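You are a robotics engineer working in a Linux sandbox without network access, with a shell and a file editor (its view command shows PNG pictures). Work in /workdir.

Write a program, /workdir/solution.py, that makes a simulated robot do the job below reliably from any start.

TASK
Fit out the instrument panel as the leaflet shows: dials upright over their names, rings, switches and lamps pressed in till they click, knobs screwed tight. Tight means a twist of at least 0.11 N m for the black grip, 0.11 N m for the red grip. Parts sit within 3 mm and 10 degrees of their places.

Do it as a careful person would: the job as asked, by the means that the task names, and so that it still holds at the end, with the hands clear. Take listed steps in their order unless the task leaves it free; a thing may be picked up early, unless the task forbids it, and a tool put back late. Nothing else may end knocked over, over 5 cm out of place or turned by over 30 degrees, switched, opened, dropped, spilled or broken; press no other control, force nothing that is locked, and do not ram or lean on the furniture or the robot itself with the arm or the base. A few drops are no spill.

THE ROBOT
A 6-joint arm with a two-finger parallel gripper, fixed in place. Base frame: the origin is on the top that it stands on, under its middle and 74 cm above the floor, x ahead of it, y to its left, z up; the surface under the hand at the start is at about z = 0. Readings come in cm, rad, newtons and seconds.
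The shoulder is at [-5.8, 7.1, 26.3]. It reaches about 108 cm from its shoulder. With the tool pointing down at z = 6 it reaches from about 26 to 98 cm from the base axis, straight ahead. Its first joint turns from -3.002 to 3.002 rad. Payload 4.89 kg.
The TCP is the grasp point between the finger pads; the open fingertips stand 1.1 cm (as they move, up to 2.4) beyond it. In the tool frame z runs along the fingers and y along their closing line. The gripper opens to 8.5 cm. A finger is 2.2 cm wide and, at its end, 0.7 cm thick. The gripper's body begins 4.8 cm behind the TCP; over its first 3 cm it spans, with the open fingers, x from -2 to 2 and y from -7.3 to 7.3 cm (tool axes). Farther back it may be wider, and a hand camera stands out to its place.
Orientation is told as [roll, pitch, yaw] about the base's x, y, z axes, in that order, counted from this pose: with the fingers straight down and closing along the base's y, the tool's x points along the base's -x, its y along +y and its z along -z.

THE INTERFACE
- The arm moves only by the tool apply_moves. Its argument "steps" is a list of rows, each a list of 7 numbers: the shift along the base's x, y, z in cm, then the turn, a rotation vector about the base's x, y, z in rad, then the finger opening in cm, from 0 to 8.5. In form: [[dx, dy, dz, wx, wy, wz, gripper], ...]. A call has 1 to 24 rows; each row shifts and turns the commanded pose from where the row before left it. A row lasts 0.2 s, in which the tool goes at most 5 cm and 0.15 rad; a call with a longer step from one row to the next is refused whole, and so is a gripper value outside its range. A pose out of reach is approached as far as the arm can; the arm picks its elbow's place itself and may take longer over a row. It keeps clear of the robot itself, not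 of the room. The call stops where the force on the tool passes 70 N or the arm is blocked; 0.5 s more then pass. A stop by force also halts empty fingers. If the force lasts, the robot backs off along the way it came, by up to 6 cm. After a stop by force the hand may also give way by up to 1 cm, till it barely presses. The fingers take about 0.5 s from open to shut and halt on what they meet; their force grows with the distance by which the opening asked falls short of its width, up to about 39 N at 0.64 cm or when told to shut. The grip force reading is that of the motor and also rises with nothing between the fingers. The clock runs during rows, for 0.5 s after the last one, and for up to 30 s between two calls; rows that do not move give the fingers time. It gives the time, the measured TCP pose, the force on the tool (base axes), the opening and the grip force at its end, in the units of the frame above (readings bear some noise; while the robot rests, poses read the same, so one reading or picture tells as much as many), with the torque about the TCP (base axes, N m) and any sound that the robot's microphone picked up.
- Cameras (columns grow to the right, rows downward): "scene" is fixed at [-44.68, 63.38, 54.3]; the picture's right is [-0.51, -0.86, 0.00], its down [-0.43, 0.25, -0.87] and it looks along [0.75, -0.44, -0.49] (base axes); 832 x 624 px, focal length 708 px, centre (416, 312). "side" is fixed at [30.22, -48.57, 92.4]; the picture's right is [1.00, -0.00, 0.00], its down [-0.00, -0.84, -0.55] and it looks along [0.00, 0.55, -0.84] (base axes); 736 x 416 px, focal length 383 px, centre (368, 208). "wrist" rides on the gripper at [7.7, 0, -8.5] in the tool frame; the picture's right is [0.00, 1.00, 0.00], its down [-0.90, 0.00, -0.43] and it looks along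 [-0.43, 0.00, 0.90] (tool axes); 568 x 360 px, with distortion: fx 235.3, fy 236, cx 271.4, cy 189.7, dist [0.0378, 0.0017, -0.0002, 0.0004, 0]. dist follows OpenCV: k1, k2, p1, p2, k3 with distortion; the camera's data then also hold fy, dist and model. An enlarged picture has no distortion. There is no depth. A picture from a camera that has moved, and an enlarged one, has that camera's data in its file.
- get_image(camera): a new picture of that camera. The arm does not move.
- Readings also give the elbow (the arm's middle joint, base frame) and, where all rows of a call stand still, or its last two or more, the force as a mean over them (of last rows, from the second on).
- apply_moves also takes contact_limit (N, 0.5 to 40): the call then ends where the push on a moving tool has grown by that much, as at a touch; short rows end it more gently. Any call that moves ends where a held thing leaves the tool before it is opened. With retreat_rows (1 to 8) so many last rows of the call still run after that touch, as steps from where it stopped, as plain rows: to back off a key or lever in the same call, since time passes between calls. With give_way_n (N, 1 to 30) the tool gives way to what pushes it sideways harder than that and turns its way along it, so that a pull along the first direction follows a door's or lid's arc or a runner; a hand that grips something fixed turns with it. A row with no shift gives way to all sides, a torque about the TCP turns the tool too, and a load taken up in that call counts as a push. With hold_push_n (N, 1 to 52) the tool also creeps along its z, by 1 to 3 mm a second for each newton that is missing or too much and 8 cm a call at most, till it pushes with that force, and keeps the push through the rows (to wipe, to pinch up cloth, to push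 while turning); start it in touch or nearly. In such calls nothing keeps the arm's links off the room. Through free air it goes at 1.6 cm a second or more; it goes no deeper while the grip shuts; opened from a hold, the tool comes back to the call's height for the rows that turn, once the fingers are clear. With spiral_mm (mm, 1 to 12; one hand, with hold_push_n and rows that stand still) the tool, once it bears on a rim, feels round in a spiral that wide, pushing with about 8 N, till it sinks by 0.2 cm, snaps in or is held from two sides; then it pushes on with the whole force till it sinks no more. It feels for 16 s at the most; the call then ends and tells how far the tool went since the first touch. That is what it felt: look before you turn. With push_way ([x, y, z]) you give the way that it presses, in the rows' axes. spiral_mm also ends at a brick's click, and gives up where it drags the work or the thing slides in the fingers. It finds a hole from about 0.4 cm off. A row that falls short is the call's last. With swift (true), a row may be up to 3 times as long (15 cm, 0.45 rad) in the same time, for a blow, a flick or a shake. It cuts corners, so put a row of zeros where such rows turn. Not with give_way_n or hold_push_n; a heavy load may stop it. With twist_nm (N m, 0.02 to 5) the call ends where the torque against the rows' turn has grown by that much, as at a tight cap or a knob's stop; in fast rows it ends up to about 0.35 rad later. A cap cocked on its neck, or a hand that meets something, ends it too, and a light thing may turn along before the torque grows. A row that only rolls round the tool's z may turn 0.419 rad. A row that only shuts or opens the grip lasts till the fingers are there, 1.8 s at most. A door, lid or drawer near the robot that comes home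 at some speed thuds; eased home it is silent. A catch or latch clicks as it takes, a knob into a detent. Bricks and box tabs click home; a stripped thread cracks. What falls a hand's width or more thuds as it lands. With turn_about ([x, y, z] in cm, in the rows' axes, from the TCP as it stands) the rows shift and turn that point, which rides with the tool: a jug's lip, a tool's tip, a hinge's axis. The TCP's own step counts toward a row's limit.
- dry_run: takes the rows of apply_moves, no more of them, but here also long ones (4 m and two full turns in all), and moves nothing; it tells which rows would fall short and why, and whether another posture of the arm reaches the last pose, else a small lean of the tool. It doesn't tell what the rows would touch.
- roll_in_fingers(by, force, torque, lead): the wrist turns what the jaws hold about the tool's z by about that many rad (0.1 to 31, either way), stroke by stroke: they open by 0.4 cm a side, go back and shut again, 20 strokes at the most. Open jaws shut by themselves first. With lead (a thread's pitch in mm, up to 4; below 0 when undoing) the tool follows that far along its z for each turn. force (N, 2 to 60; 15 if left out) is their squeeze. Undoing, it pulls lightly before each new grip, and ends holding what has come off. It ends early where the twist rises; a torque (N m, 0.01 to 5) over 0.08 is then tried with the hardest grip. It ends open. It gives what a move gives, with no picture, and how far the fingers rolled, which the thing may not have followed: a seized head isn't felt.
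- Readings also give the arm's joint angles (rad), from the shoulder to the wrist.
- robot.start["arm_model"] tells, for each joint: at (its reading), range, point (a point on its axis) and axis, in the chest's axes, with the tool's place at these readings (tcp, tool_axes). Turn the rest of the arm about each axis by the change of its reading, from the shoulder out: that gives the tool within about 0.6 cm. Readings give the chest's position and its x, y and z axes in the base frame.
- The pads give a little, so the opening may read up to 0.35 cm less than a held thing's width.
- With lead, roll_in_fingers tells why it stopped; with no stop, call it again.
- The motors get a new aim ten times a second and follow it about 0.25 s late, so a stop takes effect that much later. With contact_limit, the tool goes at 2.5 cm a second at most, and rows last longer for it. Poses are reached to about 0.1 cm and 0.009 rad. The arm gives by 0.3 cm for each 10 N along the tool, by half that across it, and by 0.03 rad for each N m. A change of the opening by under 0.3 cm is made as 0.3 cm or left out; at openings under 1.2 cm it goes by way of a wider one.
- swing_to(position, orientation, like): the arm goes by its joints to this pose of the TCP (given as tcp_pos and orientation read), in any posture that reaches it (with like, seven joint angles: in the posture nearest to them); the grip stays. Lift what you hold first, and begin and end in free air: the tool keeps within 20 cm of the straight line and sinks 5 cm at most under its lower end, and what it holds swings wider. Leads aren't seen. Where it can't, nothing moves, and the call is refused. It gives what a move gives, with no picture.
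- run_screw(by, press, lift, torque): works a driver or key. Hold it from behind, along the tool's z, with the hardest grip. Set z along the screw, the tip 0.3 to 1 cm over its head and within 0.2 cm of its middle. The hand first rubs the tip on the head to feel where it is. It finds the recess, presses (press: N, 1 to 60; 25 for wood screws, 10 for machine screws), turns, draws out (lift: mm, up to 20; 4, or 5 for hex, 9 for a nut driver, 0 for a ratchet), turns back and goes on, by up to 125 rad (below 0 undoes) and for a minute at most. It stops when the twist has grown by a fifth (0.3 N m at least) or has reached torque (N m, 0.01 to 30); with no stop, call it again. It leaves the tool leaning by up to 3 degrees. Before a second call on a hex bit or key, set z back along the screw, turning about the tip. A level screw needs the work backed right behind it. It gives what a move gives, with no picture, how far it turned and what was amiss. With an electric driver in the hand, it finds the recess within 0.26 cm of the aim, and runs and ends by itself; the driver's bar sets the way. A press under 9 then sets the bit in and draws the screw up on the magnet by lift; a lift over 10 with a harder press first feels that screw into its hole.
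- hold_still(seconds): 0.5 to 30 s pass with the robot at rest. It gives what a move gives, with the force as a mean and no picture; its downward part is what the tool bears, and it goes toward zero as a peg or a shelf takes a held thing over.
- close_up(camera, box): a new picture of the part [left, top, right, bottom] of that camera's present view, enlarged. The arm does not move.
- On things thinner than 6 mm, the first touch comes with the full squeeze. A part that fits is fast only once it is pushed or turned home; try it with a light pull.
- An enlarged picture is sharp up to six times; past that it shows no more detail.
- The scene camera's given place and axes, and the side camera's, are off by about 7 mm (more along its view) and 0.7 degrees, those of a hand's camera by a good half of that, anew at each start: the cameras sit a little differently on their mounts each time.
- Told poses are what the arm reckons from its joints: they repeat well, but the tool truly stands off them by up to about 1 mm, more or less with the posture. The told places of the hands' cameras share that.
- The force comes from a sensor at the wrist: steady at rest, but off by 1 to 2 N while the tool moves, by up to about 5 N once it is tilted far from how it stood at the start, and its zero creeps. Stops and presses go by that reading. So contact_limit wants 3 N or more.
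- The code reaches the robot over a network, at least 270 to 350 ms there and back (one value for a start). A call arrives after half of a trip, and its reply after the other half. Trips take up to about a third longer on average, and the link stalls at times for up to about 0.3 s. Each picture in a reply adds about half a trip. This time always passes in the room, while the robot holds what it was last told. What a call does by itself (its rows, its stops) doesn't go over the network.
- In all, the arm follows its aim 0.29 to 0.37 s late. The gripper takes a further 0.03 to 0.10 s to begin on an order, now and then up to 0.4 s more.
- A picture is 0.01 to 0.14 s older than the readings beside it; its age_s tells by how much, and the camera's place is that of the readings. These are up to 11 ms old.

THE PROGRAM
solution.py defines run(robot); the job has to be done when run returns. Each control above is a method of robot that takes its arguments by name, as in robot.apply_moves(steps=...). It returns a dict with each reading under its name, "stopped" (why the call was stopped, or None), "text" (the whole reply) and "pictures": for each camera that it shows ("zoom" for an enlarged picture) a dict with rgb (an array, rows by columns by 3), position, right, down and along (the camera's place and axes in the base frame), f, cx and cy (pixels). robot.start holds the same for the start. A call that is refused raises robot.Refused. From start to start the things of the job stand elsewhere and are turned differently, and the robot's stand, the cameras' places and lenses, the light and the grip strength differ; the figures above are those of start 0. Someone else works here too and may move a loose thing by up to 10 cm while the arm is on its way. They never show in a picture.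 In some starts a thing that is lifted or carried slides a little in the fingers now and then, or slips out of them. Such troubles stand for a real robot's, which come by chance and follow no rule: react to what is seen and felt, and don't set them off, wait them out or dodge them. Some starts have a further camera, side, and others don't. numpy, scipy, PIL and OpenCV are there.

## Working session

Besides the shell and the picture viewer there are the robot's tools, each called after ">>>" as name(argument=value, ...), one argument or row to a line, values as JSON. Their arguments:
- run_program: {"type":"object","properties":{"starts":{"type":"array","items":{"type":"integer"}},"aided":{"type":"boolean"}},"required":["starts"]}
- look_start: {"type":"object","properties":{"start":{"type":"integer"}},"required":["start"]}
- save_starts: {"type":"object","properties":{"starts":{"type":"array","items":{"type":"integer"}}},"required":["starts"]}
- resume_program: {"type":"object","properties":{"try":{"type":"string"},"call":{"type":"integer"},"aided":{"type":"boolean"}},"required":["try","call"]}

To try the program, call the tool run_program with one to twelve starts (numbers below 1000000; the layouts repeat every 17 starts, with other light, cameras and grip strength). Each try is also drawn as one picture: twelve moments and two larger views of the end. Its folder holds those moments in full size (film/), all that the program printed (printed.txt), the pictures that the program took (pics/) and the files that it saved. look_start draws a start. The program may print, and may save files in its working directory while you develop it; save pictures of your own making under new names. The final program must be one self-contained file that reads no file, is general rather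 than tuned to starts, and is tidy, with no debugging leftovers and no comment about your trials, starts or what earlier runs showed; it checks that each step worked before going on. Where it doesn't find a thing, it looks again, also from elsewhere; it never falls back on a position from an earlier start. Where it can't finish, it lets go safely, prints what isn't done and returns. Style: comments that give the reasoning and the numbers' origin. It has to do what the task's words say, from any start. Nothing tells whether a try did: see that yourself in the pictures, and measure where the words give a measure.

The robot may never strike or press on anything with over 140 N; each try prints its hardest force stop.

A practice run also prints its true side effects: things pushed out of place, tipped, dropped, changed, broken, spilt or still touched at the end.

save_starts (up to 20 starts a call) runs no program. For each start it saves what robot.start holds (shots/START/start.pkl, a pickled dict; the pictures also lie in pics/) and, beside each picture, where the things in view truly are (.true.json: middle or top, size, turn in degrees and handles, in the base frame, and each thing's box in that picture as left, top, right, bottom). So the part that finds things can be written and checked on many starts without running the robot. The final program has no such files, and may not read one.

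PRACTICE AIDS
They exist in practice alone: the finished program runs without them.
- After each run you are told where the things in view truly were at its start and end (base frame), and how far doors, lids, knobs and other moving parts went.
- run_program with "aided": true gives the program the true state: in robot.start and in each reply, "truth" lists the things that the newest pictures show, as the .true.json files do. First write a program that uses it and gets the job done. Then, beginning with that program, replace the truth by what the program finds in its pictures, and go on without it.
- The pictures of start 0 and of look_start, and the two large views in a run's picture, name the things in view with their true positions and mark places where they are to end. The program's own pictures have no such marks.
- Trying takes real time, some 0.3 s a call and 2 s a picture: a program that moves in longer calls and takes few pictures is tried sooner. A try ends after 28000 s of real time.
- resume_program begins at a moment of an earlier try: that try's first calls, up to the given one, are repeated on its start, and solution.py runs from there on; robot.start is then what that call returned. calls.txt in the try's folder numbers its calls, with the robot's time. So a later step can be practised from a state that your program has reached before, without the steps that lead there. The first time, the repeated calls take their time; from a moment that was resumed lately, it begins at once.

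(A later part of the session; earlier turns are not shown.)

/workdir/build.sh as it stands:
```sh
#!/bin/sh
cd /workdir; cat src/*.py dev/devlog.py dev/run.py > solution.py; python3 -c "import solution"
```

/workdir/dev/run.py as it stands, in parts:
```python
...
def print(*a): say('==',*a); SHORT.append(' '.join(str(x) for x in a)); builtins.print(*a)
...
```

```bash
cd /workdir; grep -h "stops so far" -r runs/*/printed.txt | head -2; cat > solution.py <<'E'
def run(robot):
    print([l for l in robot.start["text"].split("\n") if not l.startswith(("joint","chest","elbow","orient"))])
E
grep -n "^#\(6[0-4][0-9]\|5[2-9][0-9]\) " runs/040_start9003/trace.txt | grep -i "roll\|touch\|insert\|ease" | cut -c1-200
```

```text
    >> stops so far: 1, the hardest at 92 N
    >> stops so far: 1, the hardest at 92 N
552:#535 apply g/touch_down t 936.4 p [33.56, 45.58, 6.97] o [0.002, 0.002, 2.616] F [1.3, -0.1, 0.4] T [-0.04, 0.2, -0.03] gap 1.75 46.5 {'contact_limit': 5}
561:#544 apply g/touch_down t 949.1 p [34.15, 46.46, 8.28] o [0.002, 0.002, 2.616] F [1.0, 0.1, 1.2] T [-0.06, 0.15, -0.03] gap 1.27 0.1 {'contact_limit': 5}
584:#566 apply g/touch_down t 988.9 p [28.04, 60.56, 9.14] o [-0.005, -0.003, -2.62] F [1.3, 0.1, 1.0] T [0.02, 0.12, -0.05] gap 2.57 45.9 {'contact_limit': 5}
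587:#567 roll_ roll/g t 1053.2 p [28.02, 60.53, 8.69] o [0.003, 0.0, -1.574] F [0.97, 0.64, 0.13] T [-0.09, 0.18, -0.02] gap 3.84 0.1 {'by': 24, 'force': 15, 'torque': 0.22, 'lead': 1.0}
591:#568 roll_ roll/g t 1113.3 p [28.01, 60.56, 8.41] o [-0.004, -0.005, -1.578] F [1.0, -0.05, 0.05] T [-0.07, 0.17, -0.03] gap 3.84 0.0 {'by': 24, 'force': 15, 'torque': 0.22, 'lead': 1.0}
595:#569 roll_ roll/g t 1136.6 p [27.97, 60.57, 8.4] o [0.002, -0.002, 0.113] F [1.21, -0.38, 0.34] T [0.03, 0.22, -0.03] gap 3.89 0.0 {'by': 24, 'force': 15, 'torque': 0.22, 'lead': 1.0}
639:#611 apply g/touch_down t 1220.1 p [28.13, 39.6, 9.42] o [0.002, 0.0, 0.004] F [0.9, 0.3, 0.8] T [-0.09, 0.18, -0.03] gap 2.57 44.7 {'contact_limit': 5}
642:#612 apply g/insert t 1222.0 p [28.08, 39.58, 9.27] o [0.002, 0.002, 0.004] F [-0.68, -1.46, 8.06] T [-0.05, 0.2, -0.03] gap 2.57 44.8 {'hold_push_n': 10, 'push_way': [0, 0, -1]}
644:#613 apply g/insert t 1239.5 p [27.99, 39.56, 8.83] o [-0.007, -0.021, 0.003] F [0.91, -0.47, 7.68] T [0.07, 0.21, -0.05] gap 2.57 45.2 {'hold_push_n': 10, 'push_way': [0, 0, -1], 'spiral_mm': 5}
646:#614 apply g/ease t 1240.8 p [27.99, 39.56, 8.83] o [-0.007, -0.021, 0.003] F [-3.0, 0.8, 7.2] T [-0.02, 0.23, -0.03] gap 2.57 45.0 
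648:#615 roll_ roll/g t 1303.6 p [27.99, 39.55, 8.6] o [0.026, -0.015, -1.934] F [1.73, -0.12, 0.12] T [0.0, 0.24, -0.03] gap 3.84 0.0 {'by': 24, 'force': 15, 'torque': 0.22, 'lead': 1.0}
652:#616 roll_ roll/g t 1366.4 p [27.99, 39.64, 8.3] o [0.04, -0.014, -1.939] F [1.38, -0.44, 0.6] T [-0.1, 0.22, -0.03] gap 3.84 0.3 {'by': 24, 'force': 15, 'torque': 0.22, 'lead': 1.0}
656:#617 roll_ roll/g t 1400.7 p [28.0, 39.62, 8.21] o [-0.031, -0.009, 0.893] F [1.32, -0.4, 0.72] T [0.0, 0.25, -0.02] gap 3.91 0.1 {'by': 24, 'force': 15, 'torque': 0.22, 'lead': 1.0}
677:#636 apply g/touch_down t 1432.3 p [33.6, 50.09, 7.42] o [-0.002, 0.002, 1.578] F [0.7, -0.2, 4.5] T [-0.14, 0.17, 0.01] gap 0.6 49.5 {'contact_limit': 5}
678:#637 apply g/touch_down t 1433.8 p [33.6, 50.09, 7.42] o [-0.002, 0.002, 1.578] F [1.2, -0.3, 1.1] T [-0.01, 0.17, 0.0] gap 0.6 49.3 {'contact_limit': 5}
```

>>> resume_program(
  try="039_start9003",
  call=505,
)

```text
start 9003: the program ran to its end; ended at 870 s after 0 calls; force stops 0; side effects: none; picture: runs/042_start9003/film.png
truly, at the start (base frame, cm): fuel gauge middle [34.6, 73.5, 1.7], turned -68.0 degrees; speed gauge middle [26.7, 75.4, 1.7], turned -93.0 degrees; horizon gauge middle [33.2, 83.2, 1.7], turned -96.0 degrees; altitude gauge middle [26.3, 91.8, 1.7], turned -61.0 degrees; engine gauge middle [15.1, 80.9, 1.7], turned -136.0 degrees; starter key middle [43.5, 18.0, 2.6], turned -90.0 degrees; bezel ring middle [17.9, 25.6, 0.8], turned -111.0 degrees; bezel ring middle [19.8, 15.7, 0.8], turned -109.0 degrees; bezel ring middle [34.4, 5.8, 0.8], turned -91.0 degrees; bezel ring middle [31.8, 24.0, 0.8], turned -63.0 degrees; bezel ring middle [35.6, 14.6, 0.8], turned -86.0 degrees; toggle middle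 [43.5, 86.5, 2.6], turned -90.0 degrees; toggle middle [43.5, 82.0, 2.6], turned -90.0 degrees; toggle middle [43.5, 77.5, 2.6], turned -90.0 degrees; red lens middle [43.5, 13.5, 2.4], turned -90.0 degrees; green lens middle [43.5, 22.5, 2.4], turned -90.0 degrees
truly, at the end (base frame, cm): fuel gauge middle [33.7, 63.7, 3.5], turned -90.0 degrees; speed gauge middle [39.5, 57.9, 3.5], turned -90.0 degrees; horizon gauge middle [40.8, 50.0, 3.5], turned -90.0 degrees; altitude gauge middle [39.6, 42.2, 3.5], turned -90.0 degrees; engine gauge middle [33.8, 36.3, 3.5], turned -90.0 degrees; starter key middle [43.5, 18.0, 2.6], turned -90.0 degrees; bezel ring middle [39.5, 42.2, 4.8], turned -81.0 degrees; bezel ring middle [33.7, 36.3, 4.8], turned -94.0 degrees; bezel ring middle [40.7, 50.0, 4.8], turned -36.0 degrees; bezel ring middle [33.7, 63.7, 4.8], turned -78.0 degrees; bezel ring middle [39.5, 57.8, 4.8], turned 4.0 degrees; toggle middle [28.5, 45.5, 4.5], turned -90.0 degrees; toggle middle [28.5, 50.0, 4.5], turned -90.0 degrees; toggle middle [28.5, 54.5, 4.5], turned -90.0 degrees; red lens middle [33.5, 54.5, 4.3], turned 3.0 degrees; green lens middle [33.5, 45.5, 4.3], turned -75.0 degrees
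['every row is in reach']
```

```bash
cd /workdir; cp solution.py dev/probe.py; cat src/*.py > solution.py; cmp solution.py bak/solution_039.py && echo clean
```

```text
clean
```

```bash
cd /workdir; cp dev/probe.py solution.py; sed -n 506,530p runs/039_start9003/calls.txt | tr '\n' ';'; ls runs/039_start9003/pics | grep png | tail -14 | tr '\n' ' '
```

```text
506 870.4 s dry_run;507 873.8 s apply_moves;508 874.1 s get_image;509 875.1 s close_up;510 877.2 s apply_moves;511 878.4 s apply_moves;512 883.5 s apply_moves;513 884.8 s apply_moves;514 886.1 s apply_moves;515 887.5 s apply_moves;516 889.2 s apply_moves;517 891.0 s apply_moves;518 892.9 s apply_moves;519 893.5 s dry_run;520 893.8 s dry_run;521 896.5 s apply_moves;522 896.8 s get_image;523 898.0 s close_up;524 898.8 s dry_run;525 899.2 s dry_run;526 900.7 s apply_moves;527 901.0 s get_image;528 902.4 s close_up;529 904.5 s apply_moves;530 905.6 s apply_moves;532_zoom.png 561_wrist.png 562_zoom.png 575_wrist.png 576_zoom.png 580_wrist.png 581_zoom.png 608_wrist.png 609_zoom.png 630_wrist.png 631_zoom.png 658_wrist.png 659_zoom.png 679_zoom.png 
```

>>> resume_program(
  try="039_start9003",
  call=516,
)

```text
start 9003: the program ran to its end; ended at 889 s after 0 calls; force stops 0; side effects: none; picture: runs/043_start9003/film.png
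truly, at the start (base frame, cm): fuel gauge middle [34.6, 73.5, 1.7], turned -68.0 degrees; speed gauge middle [26.7, 75.4, 1.7], turned -93.0 degrees; horizon gauge middle [33.2, 83.2, 1.7], turned -96.0 degrees; altitude gauge middle [26.3, 91.8, 1.7], turned -61.0 degrees; engine gauge middle [15.1, 80.9, 1.7], turned -136.0 degrees; starter key middle [43.5, 18.0, 2.6], turned -90.0 degrees; bezel ring middle [17.9, 25.6, 0.8], turned -111.0 degrees; bezel ring middle [19.8, 15.7, 0.8], turned -109.0 degrees; bezel ring middle [34.4, 5.8, 0.8], turned -91.0 degrees; bezel ring middle [31.8, 24.0, 0.8], turned -63.0 degrees; bezel ring middle [35.6, 14.6, 0.8], turned -86.0 degrees; toggle middle [43.5, 86.5, 2.6], turned -90.0 degrees; toggle middle [43.5, 82.0, 2.6], turned -90.0 degrees; toggle middle [43.5, 77.5, 2.6], turned -90.0 degrees; red lens middle [43.5, 13.5, 2.4], turned -90.0 degrees; green lens middle [43.5, 22.5, 2.4], turned -90.0 degrees
truly, at the end (base frame, cm): fuel gauge middle [33.7, 63.7, 3.5], turned -90.0 degrees; speed gauge middle [39.5, 57.9, 3.5], turned -90.0 degrees; horizon gauge middle [40.8, 50.0, 3.5], turned -90.0 degrees; altitude gauge middle [39.6, 42.2, 3.5], turned -90.0 degrees; engine gauge middle [33.8, 36.3, 3.5], turned -90.0 degrees; starter key middle [43.5, 18.0, 2.6], turned -90.0 degrees; bezel ring middle [39.5, 42.2, 4.8], turned -81.0 degrees; bezel ring middle [33.7, 36.3, 4.8], turned -94.0 degrees; bezel ring middle [40.7, 50.0, 4.8], turned -36.0 degrees; bezel ring middle [33.7, 63.7, 4.8], turned -78.0 degrees; bezel ring middle [39.5, 57.8, 4.8], turned 4.0 degrees; toggle middle [28.5, 45.5, 4.5], turned -90.0 degrees; toggle middle [28.5, 50.0, 4.5], turned -90.0 degrees; toggle middle [28.5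, 54.5, 4.5], turned -90.0 degrees; red lens middle [33.5, 54.5, 4.3], turned 3.0 degrees; green lens middle [33.5, 45.5, 4.3], turned -75.0 degrees
['time_s: 888.9', 'tcp_pos: [45.79, 8.44, 2.72]', 'contact_force: [1.5, 0.1, 0.4]', 'mean force: [1.33, 0.07, 0.29]', 'ft_torque: [-0.05, 0.23, -0.03]', 'finger_gap: 1.63', 'gripper_force: 0.1']
```

```bash
cd /workdir; cat src/*.py > solution.py; cmp solution.py bak/solution_039.py && echo clean
```

```text
clean
```

```bash
cd /workdir; ls runs/039_start9003/pics | grep png | tail -20 | tr '\n' ' '; python3 - <<'E'
import cv2,numpy as np,glob
f=sorted(glob.glob('/workdir/runs/039_start9003/pics/*.png'))[-15:-1]
ims=[]
for p in f[:12]:
    im=cv2.resize(cv2.imread(p),(400,254)); cv2.putText(im,p.split('/')[-1],(4,16),0,0.55,(0,255,255),1); ims.append(im)
cv2.imwrite('/workdir/dev/m1.png',np.vstack([np.hstack(ims[i:i+4]) for i in range(0,12,4)]))
E
grep -n "knob" -A4 runs/040_start9003/short.txt | cut -c1-140 | head -30
```

```text
438_zoom.png 470_wrist.png 471_zoom.png 501_wrist.png 502_zoom.png 531_wrist.png 532_zoom.png 561_wrist.png 562_zoom.png 575_wrist.png 576_zoom.png 580_wrist.png 581_zoom.png 608_wrist.png 609_zoom.png 630_wrist.png 631_zoom.png 658_wrist.png 659_zoom.png 679_zoom.png 89:black knob 954.7 1 #547
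90:  seen black knob [0.02 0.  ] 0.0 0.67
91-  in 0.13 [0.01 0.  ]  
92-  rolled (20.944, '') 8.69
93-  rolled (15.708, '') 8.41
94-  rolled (1.379, 'stopped: the twist at the wrist rose to the torque asked for') 8.40
95:red knob 1139.4 1 #571
96:  seen red knob [0.02 0.  ] 0.0 0.80
97-  grip True lean -0.5 posture 1 gap 2.57
98-  put away 2.57
99:  seen red knob [-0.02 -0.02] 0.0 0.78
100-  shove from z 9.42
101-  spiral from z 9.27
102-  in -0.01 [-0.11 -0.  ]  
103-  rolled (17.628, '') 8.60
```

View /workdir/dev/m1.png

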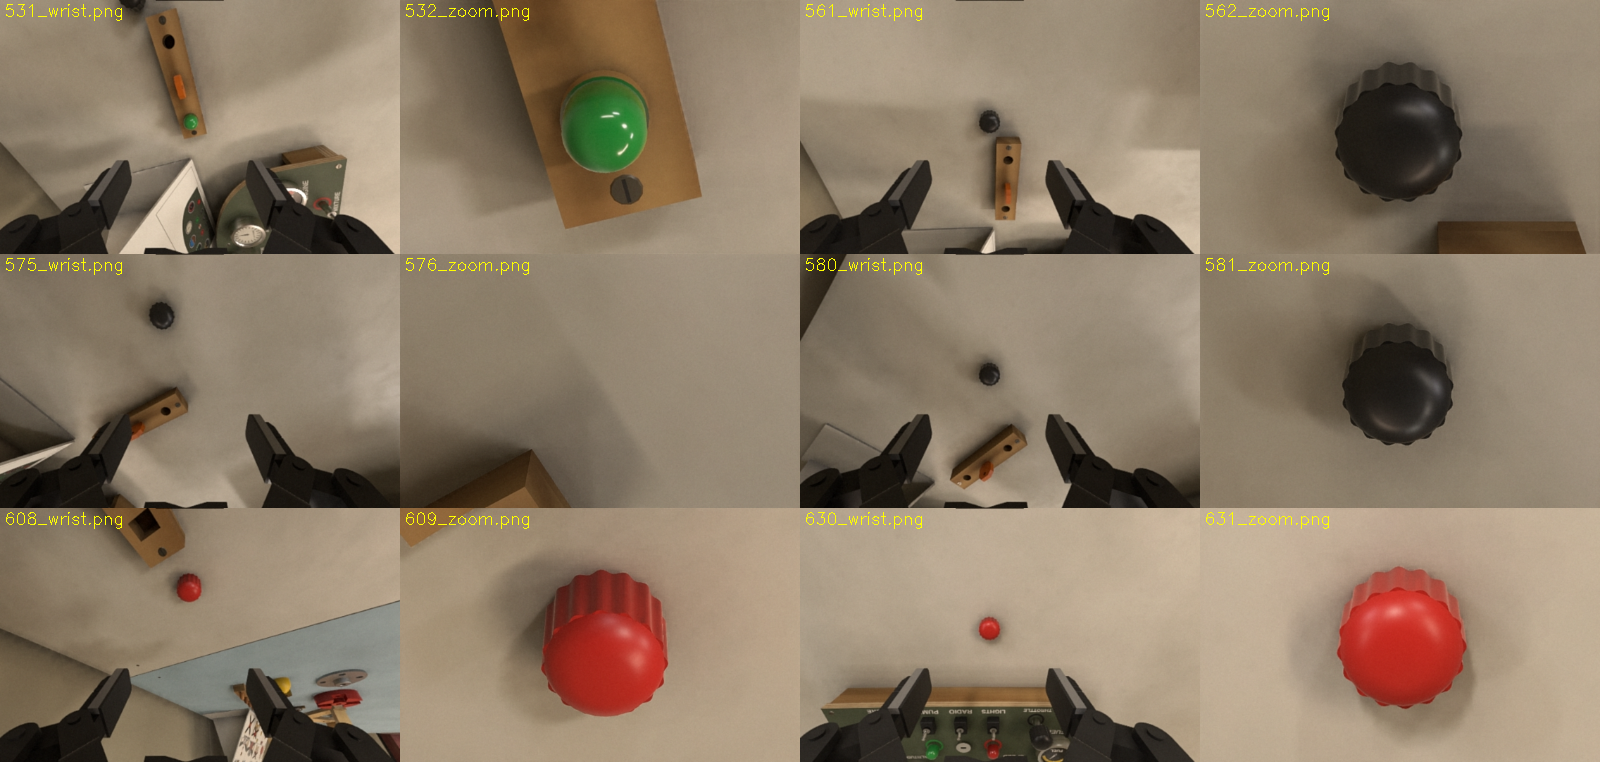

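```bash
cd /workdir; cp dev/probe.py solution.py; sed -n 538,622p runs/039_start9003/calls.txt | awk '{printf "%s:%s:%s ",$1,$2,substr($4,1,4)}'
```

```text
538:920.5:dry_ 539:920.9:dry_ 540:925.2:appl 541:926.5:appl 542:927.8:appl 543:932.2:appl 544:997.5:roll 545:1059.1:roll 546:1082.5:roll 547:1084.0:appl 548:1085.4:appl 549:1085.8:dry_ 550:1086.2:dry_ 551:1089.1:appl 552:1089.4:get_ 553:1090.4:clos 554:1092.5:appl 555:1098.3:appl 556:1102.4:appl 557:1103.7:appl 558:1105.4:appl 559:1107.3:appl 560:1109.1:appl 561:1109.6:dry_ 562:1110.0:dry_ 563:1113.5:appl 564:1119.2:appl 565:1125.0:appl 566:1130.7:appl 567:1132.3:appl 568:1134.0:appl 569:1135.9:appl 570:1136.6:dry_ 571:1136.9:dry_ 572:1138.9:appl 573:1139.2:get_ 574:1140.1:clos 575:1142.0:appl 576:1143.1:appl 577:1148.2:appl 578:1149.6:appl 579:1150.9:appl 580:1152.2:appl 581:1154.0:appl 582:1155.9:appl 583:1157.6:appl 584:1158.1:dry_ 585:1158.4:dry_ 586:1160.8:appl 587:1162.1:appl 588:1163.4:appl 589:1164.8:appl 590:1169.1:appl 591:1230.5:roll 592:1290.7:roll 593:1325.8:roll 594:1327.4:appl 595:1328.7:appl 596:1329.1:dry_ 597:1329.4:dry_ 598:1333.3:appl 599:1333.7:get_ 600:1334.8:clos 601:1336.5:appl 602:1337.8:appl 603:1341.0:appl 604:1342.3:appl 605:1343.6:appl 606:1345.0:appl 607:1346.7:appl 608:1348.6:appl 609:1350.3:appl 610:1350.7:dry_ 611:1351.1:dry_ 612:1354.0:appl 613:1355.3:appl 614:1356.6:appl 615:1357.9:appl 616:1363.7:appl 617:1365.2:appl 618:1366.9:appl 619:1368.2:appl 620:1368.6:clos 621:1369.1:dry_ 622:1372.8:appl 
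```

>>> resume_program(
  try="039_start9003",
  call=572,
)

```text
start 9003: the program ran to its end; ended at 1136 s after 0 calls; force stops 0; side effects: none; picture: runs/044_start9003/film.png
truly, at the start (base frame, cm): fuel gauge middle [34.6, 73.5, 1.7], turned -68.0 degrees; speed gauge middle [26.7, 75.4, 1.7], turned -93.0 degrees; horizon gauge middle [33.2, 83.2, 1.7], turned -96.0 degrees; altitude gauge middle [26.3, 91.8, 1.7], turned -61.0 degrees; engine gauge middle [15.1, 80.9, 1.7], turned -136.0 degrees; starter key middle [43.5, 18.0, 2.6], turned -90.0 degrees; bezel ring middle [17.9, 25.6, 0.8], turned -111.0 degrees; bezel ring middle [19.8, 15.7, 0.8], turned -109.0 degrees; bezel ring middle [34.4, 5.8, 0.8], turned -91.0 degrees; bezel ring middle [31.8, 24.0, 0.8], turned -63.0 degrees; bezel ring middle [35.6, 14.6, 0.8], turned -86.0 degrees; toggle middle [43.5, 86.5, 2.6], turned -90.0 degrees; toggle middle [43.5, 82.0, 2.6], turned -90.0 degrees; toggle middle [43.5, 77.5, 2.6], turned -90.0 degrees; red lens middle [43.5, 13.5, 2.4], turned -90.0 degrees; green lens middle [43.5, 22.5, 2.4], turned -90.0 degrees
truly, at the end (base frame, cm): fuel gauge middle [33.7, 63.7, 3.5], turned -90.0 degrees; speed gauge middle [39.5, 57.9, 3.5], turned -90.0 degrees; horizon gauge middle [40.8, 50.0, 3.5], turned -90.0 degrees; altitude gauge middle [39.6, 42.2, 3.5], turned -90.0 degrees; engine gauge middle [33.8, 36.3, 3.5], turned -90.0 degrees; starter key middle [43.5, 18.0, 2.6], turned -90.0 degrees; bezel ring middle [39.5, 42.2, 4.8], turned -81.0 degrees; bezel ring middle [33.7, 36.3, 4.8], turned -94.0 degrees; bezel ring middle [40.7, 50.0, 4.8], turned -36.0 degrees; bezel ring middle [33.7, 63.7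, 4.8], turned -78.0 degrees; bezel ring middle [39.5, 57.8, 4.8], turned 4.0 degrees; toggle middle [28.5, 45.5, 4.5], turned -90.0 degrees; toggle middle [28.5, 50.0, 4.5], turned -90.0 degrees; toggle middle [28.5, 54.5, 4.5], turned -90.0 degrees; red lens middle [33.5, 54.5, 4.3], turned 3.0 degrees; green lens middle [33.5, 45.5, 4.3], turned -75.0 degrees
['time_s: 1135.5', 'tcp_pos: [15.55, 53.95, 12.19]', 'contact_force: [0.4, 0.4, 0.3]', 'ft_torque: [-0.12, 0.08, -0.02]', 'finger_gap: 8.52', 'gripper_force: 0.2']
```

```bash
cd /workdir; cat src/*.py > solution.py; cmp solution.py bak/solution_039.py && echo clean
```

```text
clean
```

```bash
cd /workdir; cp dev/probe.py solution.py
```

```text
(no output)
```

>>> resume_program(
  try="039_start9003",
  call=622,
)

```text
start 9003: the program ran to its end; ended at 1381 s after 0 calls; force stops 0; side effects: none; picture: runs/045_start9003/film.png
truly, at the start (base frame, cm): fuel gauge middle [34.6, 73.5, 1.7], turned -68.0 degrees; speed gauge middle [26.7, 75.4, 1.7], turned -93.0 degrees; horizon gauge middle [33.2, 83.2, 1.7], turned -96.0 degrees; altitude gauge middle [26.3, 91.8, 1.7], turned -61.0 degrees; engine gauge middle [15.1, 80.9, 1.7], turned -136.0 degrees; starter key middle [43.5, 18.0, 2.6], turned -90.0 degrees; bezel ring middle [17.9, 25.6, 0.8], turned -111.0 degrees; bezel ring middle [19.8, 15.7, 0.8], turned -109.0 degrees; bezel ring middle [34.4, 5.8, 0.8], turned -91.0 degrees; bezel ring middle [31.8, 24.0, 0.8], turned -63.0 degrees; bezel ring middle [35.6, 14.6, 0.8], turned -86.0 degrees; toggle middle [43.5, 86.5, 2.6], turned -90.0 degrees; toggle middle [43.5, 82.0, 2.6], turned -90.0 degrees; toggle middle [43.5, 77.5, 2.6], turned -90.0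 degrees; red lens middle [43.5, 13.5, 2.4], turned -90.0 degrees; green lens middle [43.5, 22.5, 2.4], turned -90.0 degrees
truly, at the end (base frame, cm): fuel gauge middle [33.7, 63.7, 3.5], turned -90.0 degrees; speed gauge middle [39.5, 57.9, 3.5], turned -90.0 degrees; horizon gauge middle [40.8, 50.0, 3.5], turned -90.0 degrees; altitude gauge middle [39.6, 42.2, 3.5], turned -90.0 degrees; engine gauge middle [33.8, 36.3, 3.5], turned -90.0 degrees; starter key middle [43.5, 17.9, 2.6], turned -76.0 degrees; bezel ring middle [39.5, 42.2, 4.8], turned -81.0 degrees; bezel ring middle [33.7, 36.3, 4.8], turned -94.0 degrees; bezel ring middle [40.7, 50.0, 4.8], turned -36.0 degrees; bezel ring middle [33.7, 63.7, 4.8], turned -78.0 degrees; bezel ring middle [39.5, 57.8, 4.8], turned 4.0 degrees; toggle middle [28.5, 45.5, 4.5], turned -90.0 degrees; toggle middle [28.5, 50.0, 4.5], turned -90.0 degrees; toggle middle [28.5, 54.5, 4.5], turned -90.0 degrees; red lens middle [33.5, 54.5, 4.3], turned 3.0 degrees; green lens middle [33.5, 45.5, 4.3], turned -75.0 degrees
['time_s: 1381.0', 'tcp_pos: [33.45, 49.99, 19.26]', 'contact_force: [1.3, 0.1, 0.0]', 'ft_torque: [-0.06, 0.24, -0.03]', 'finger_gap: 1.49', 'gripper_force: 0.2']
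```

```bash
cd /workdir; cat src/*.py > solution.py; cmp solution.py bak/solution_039.py && echo clean
```

```text
clean
```

```bash
cd /workdir; ./build.sh
```

```text
(no output)
```

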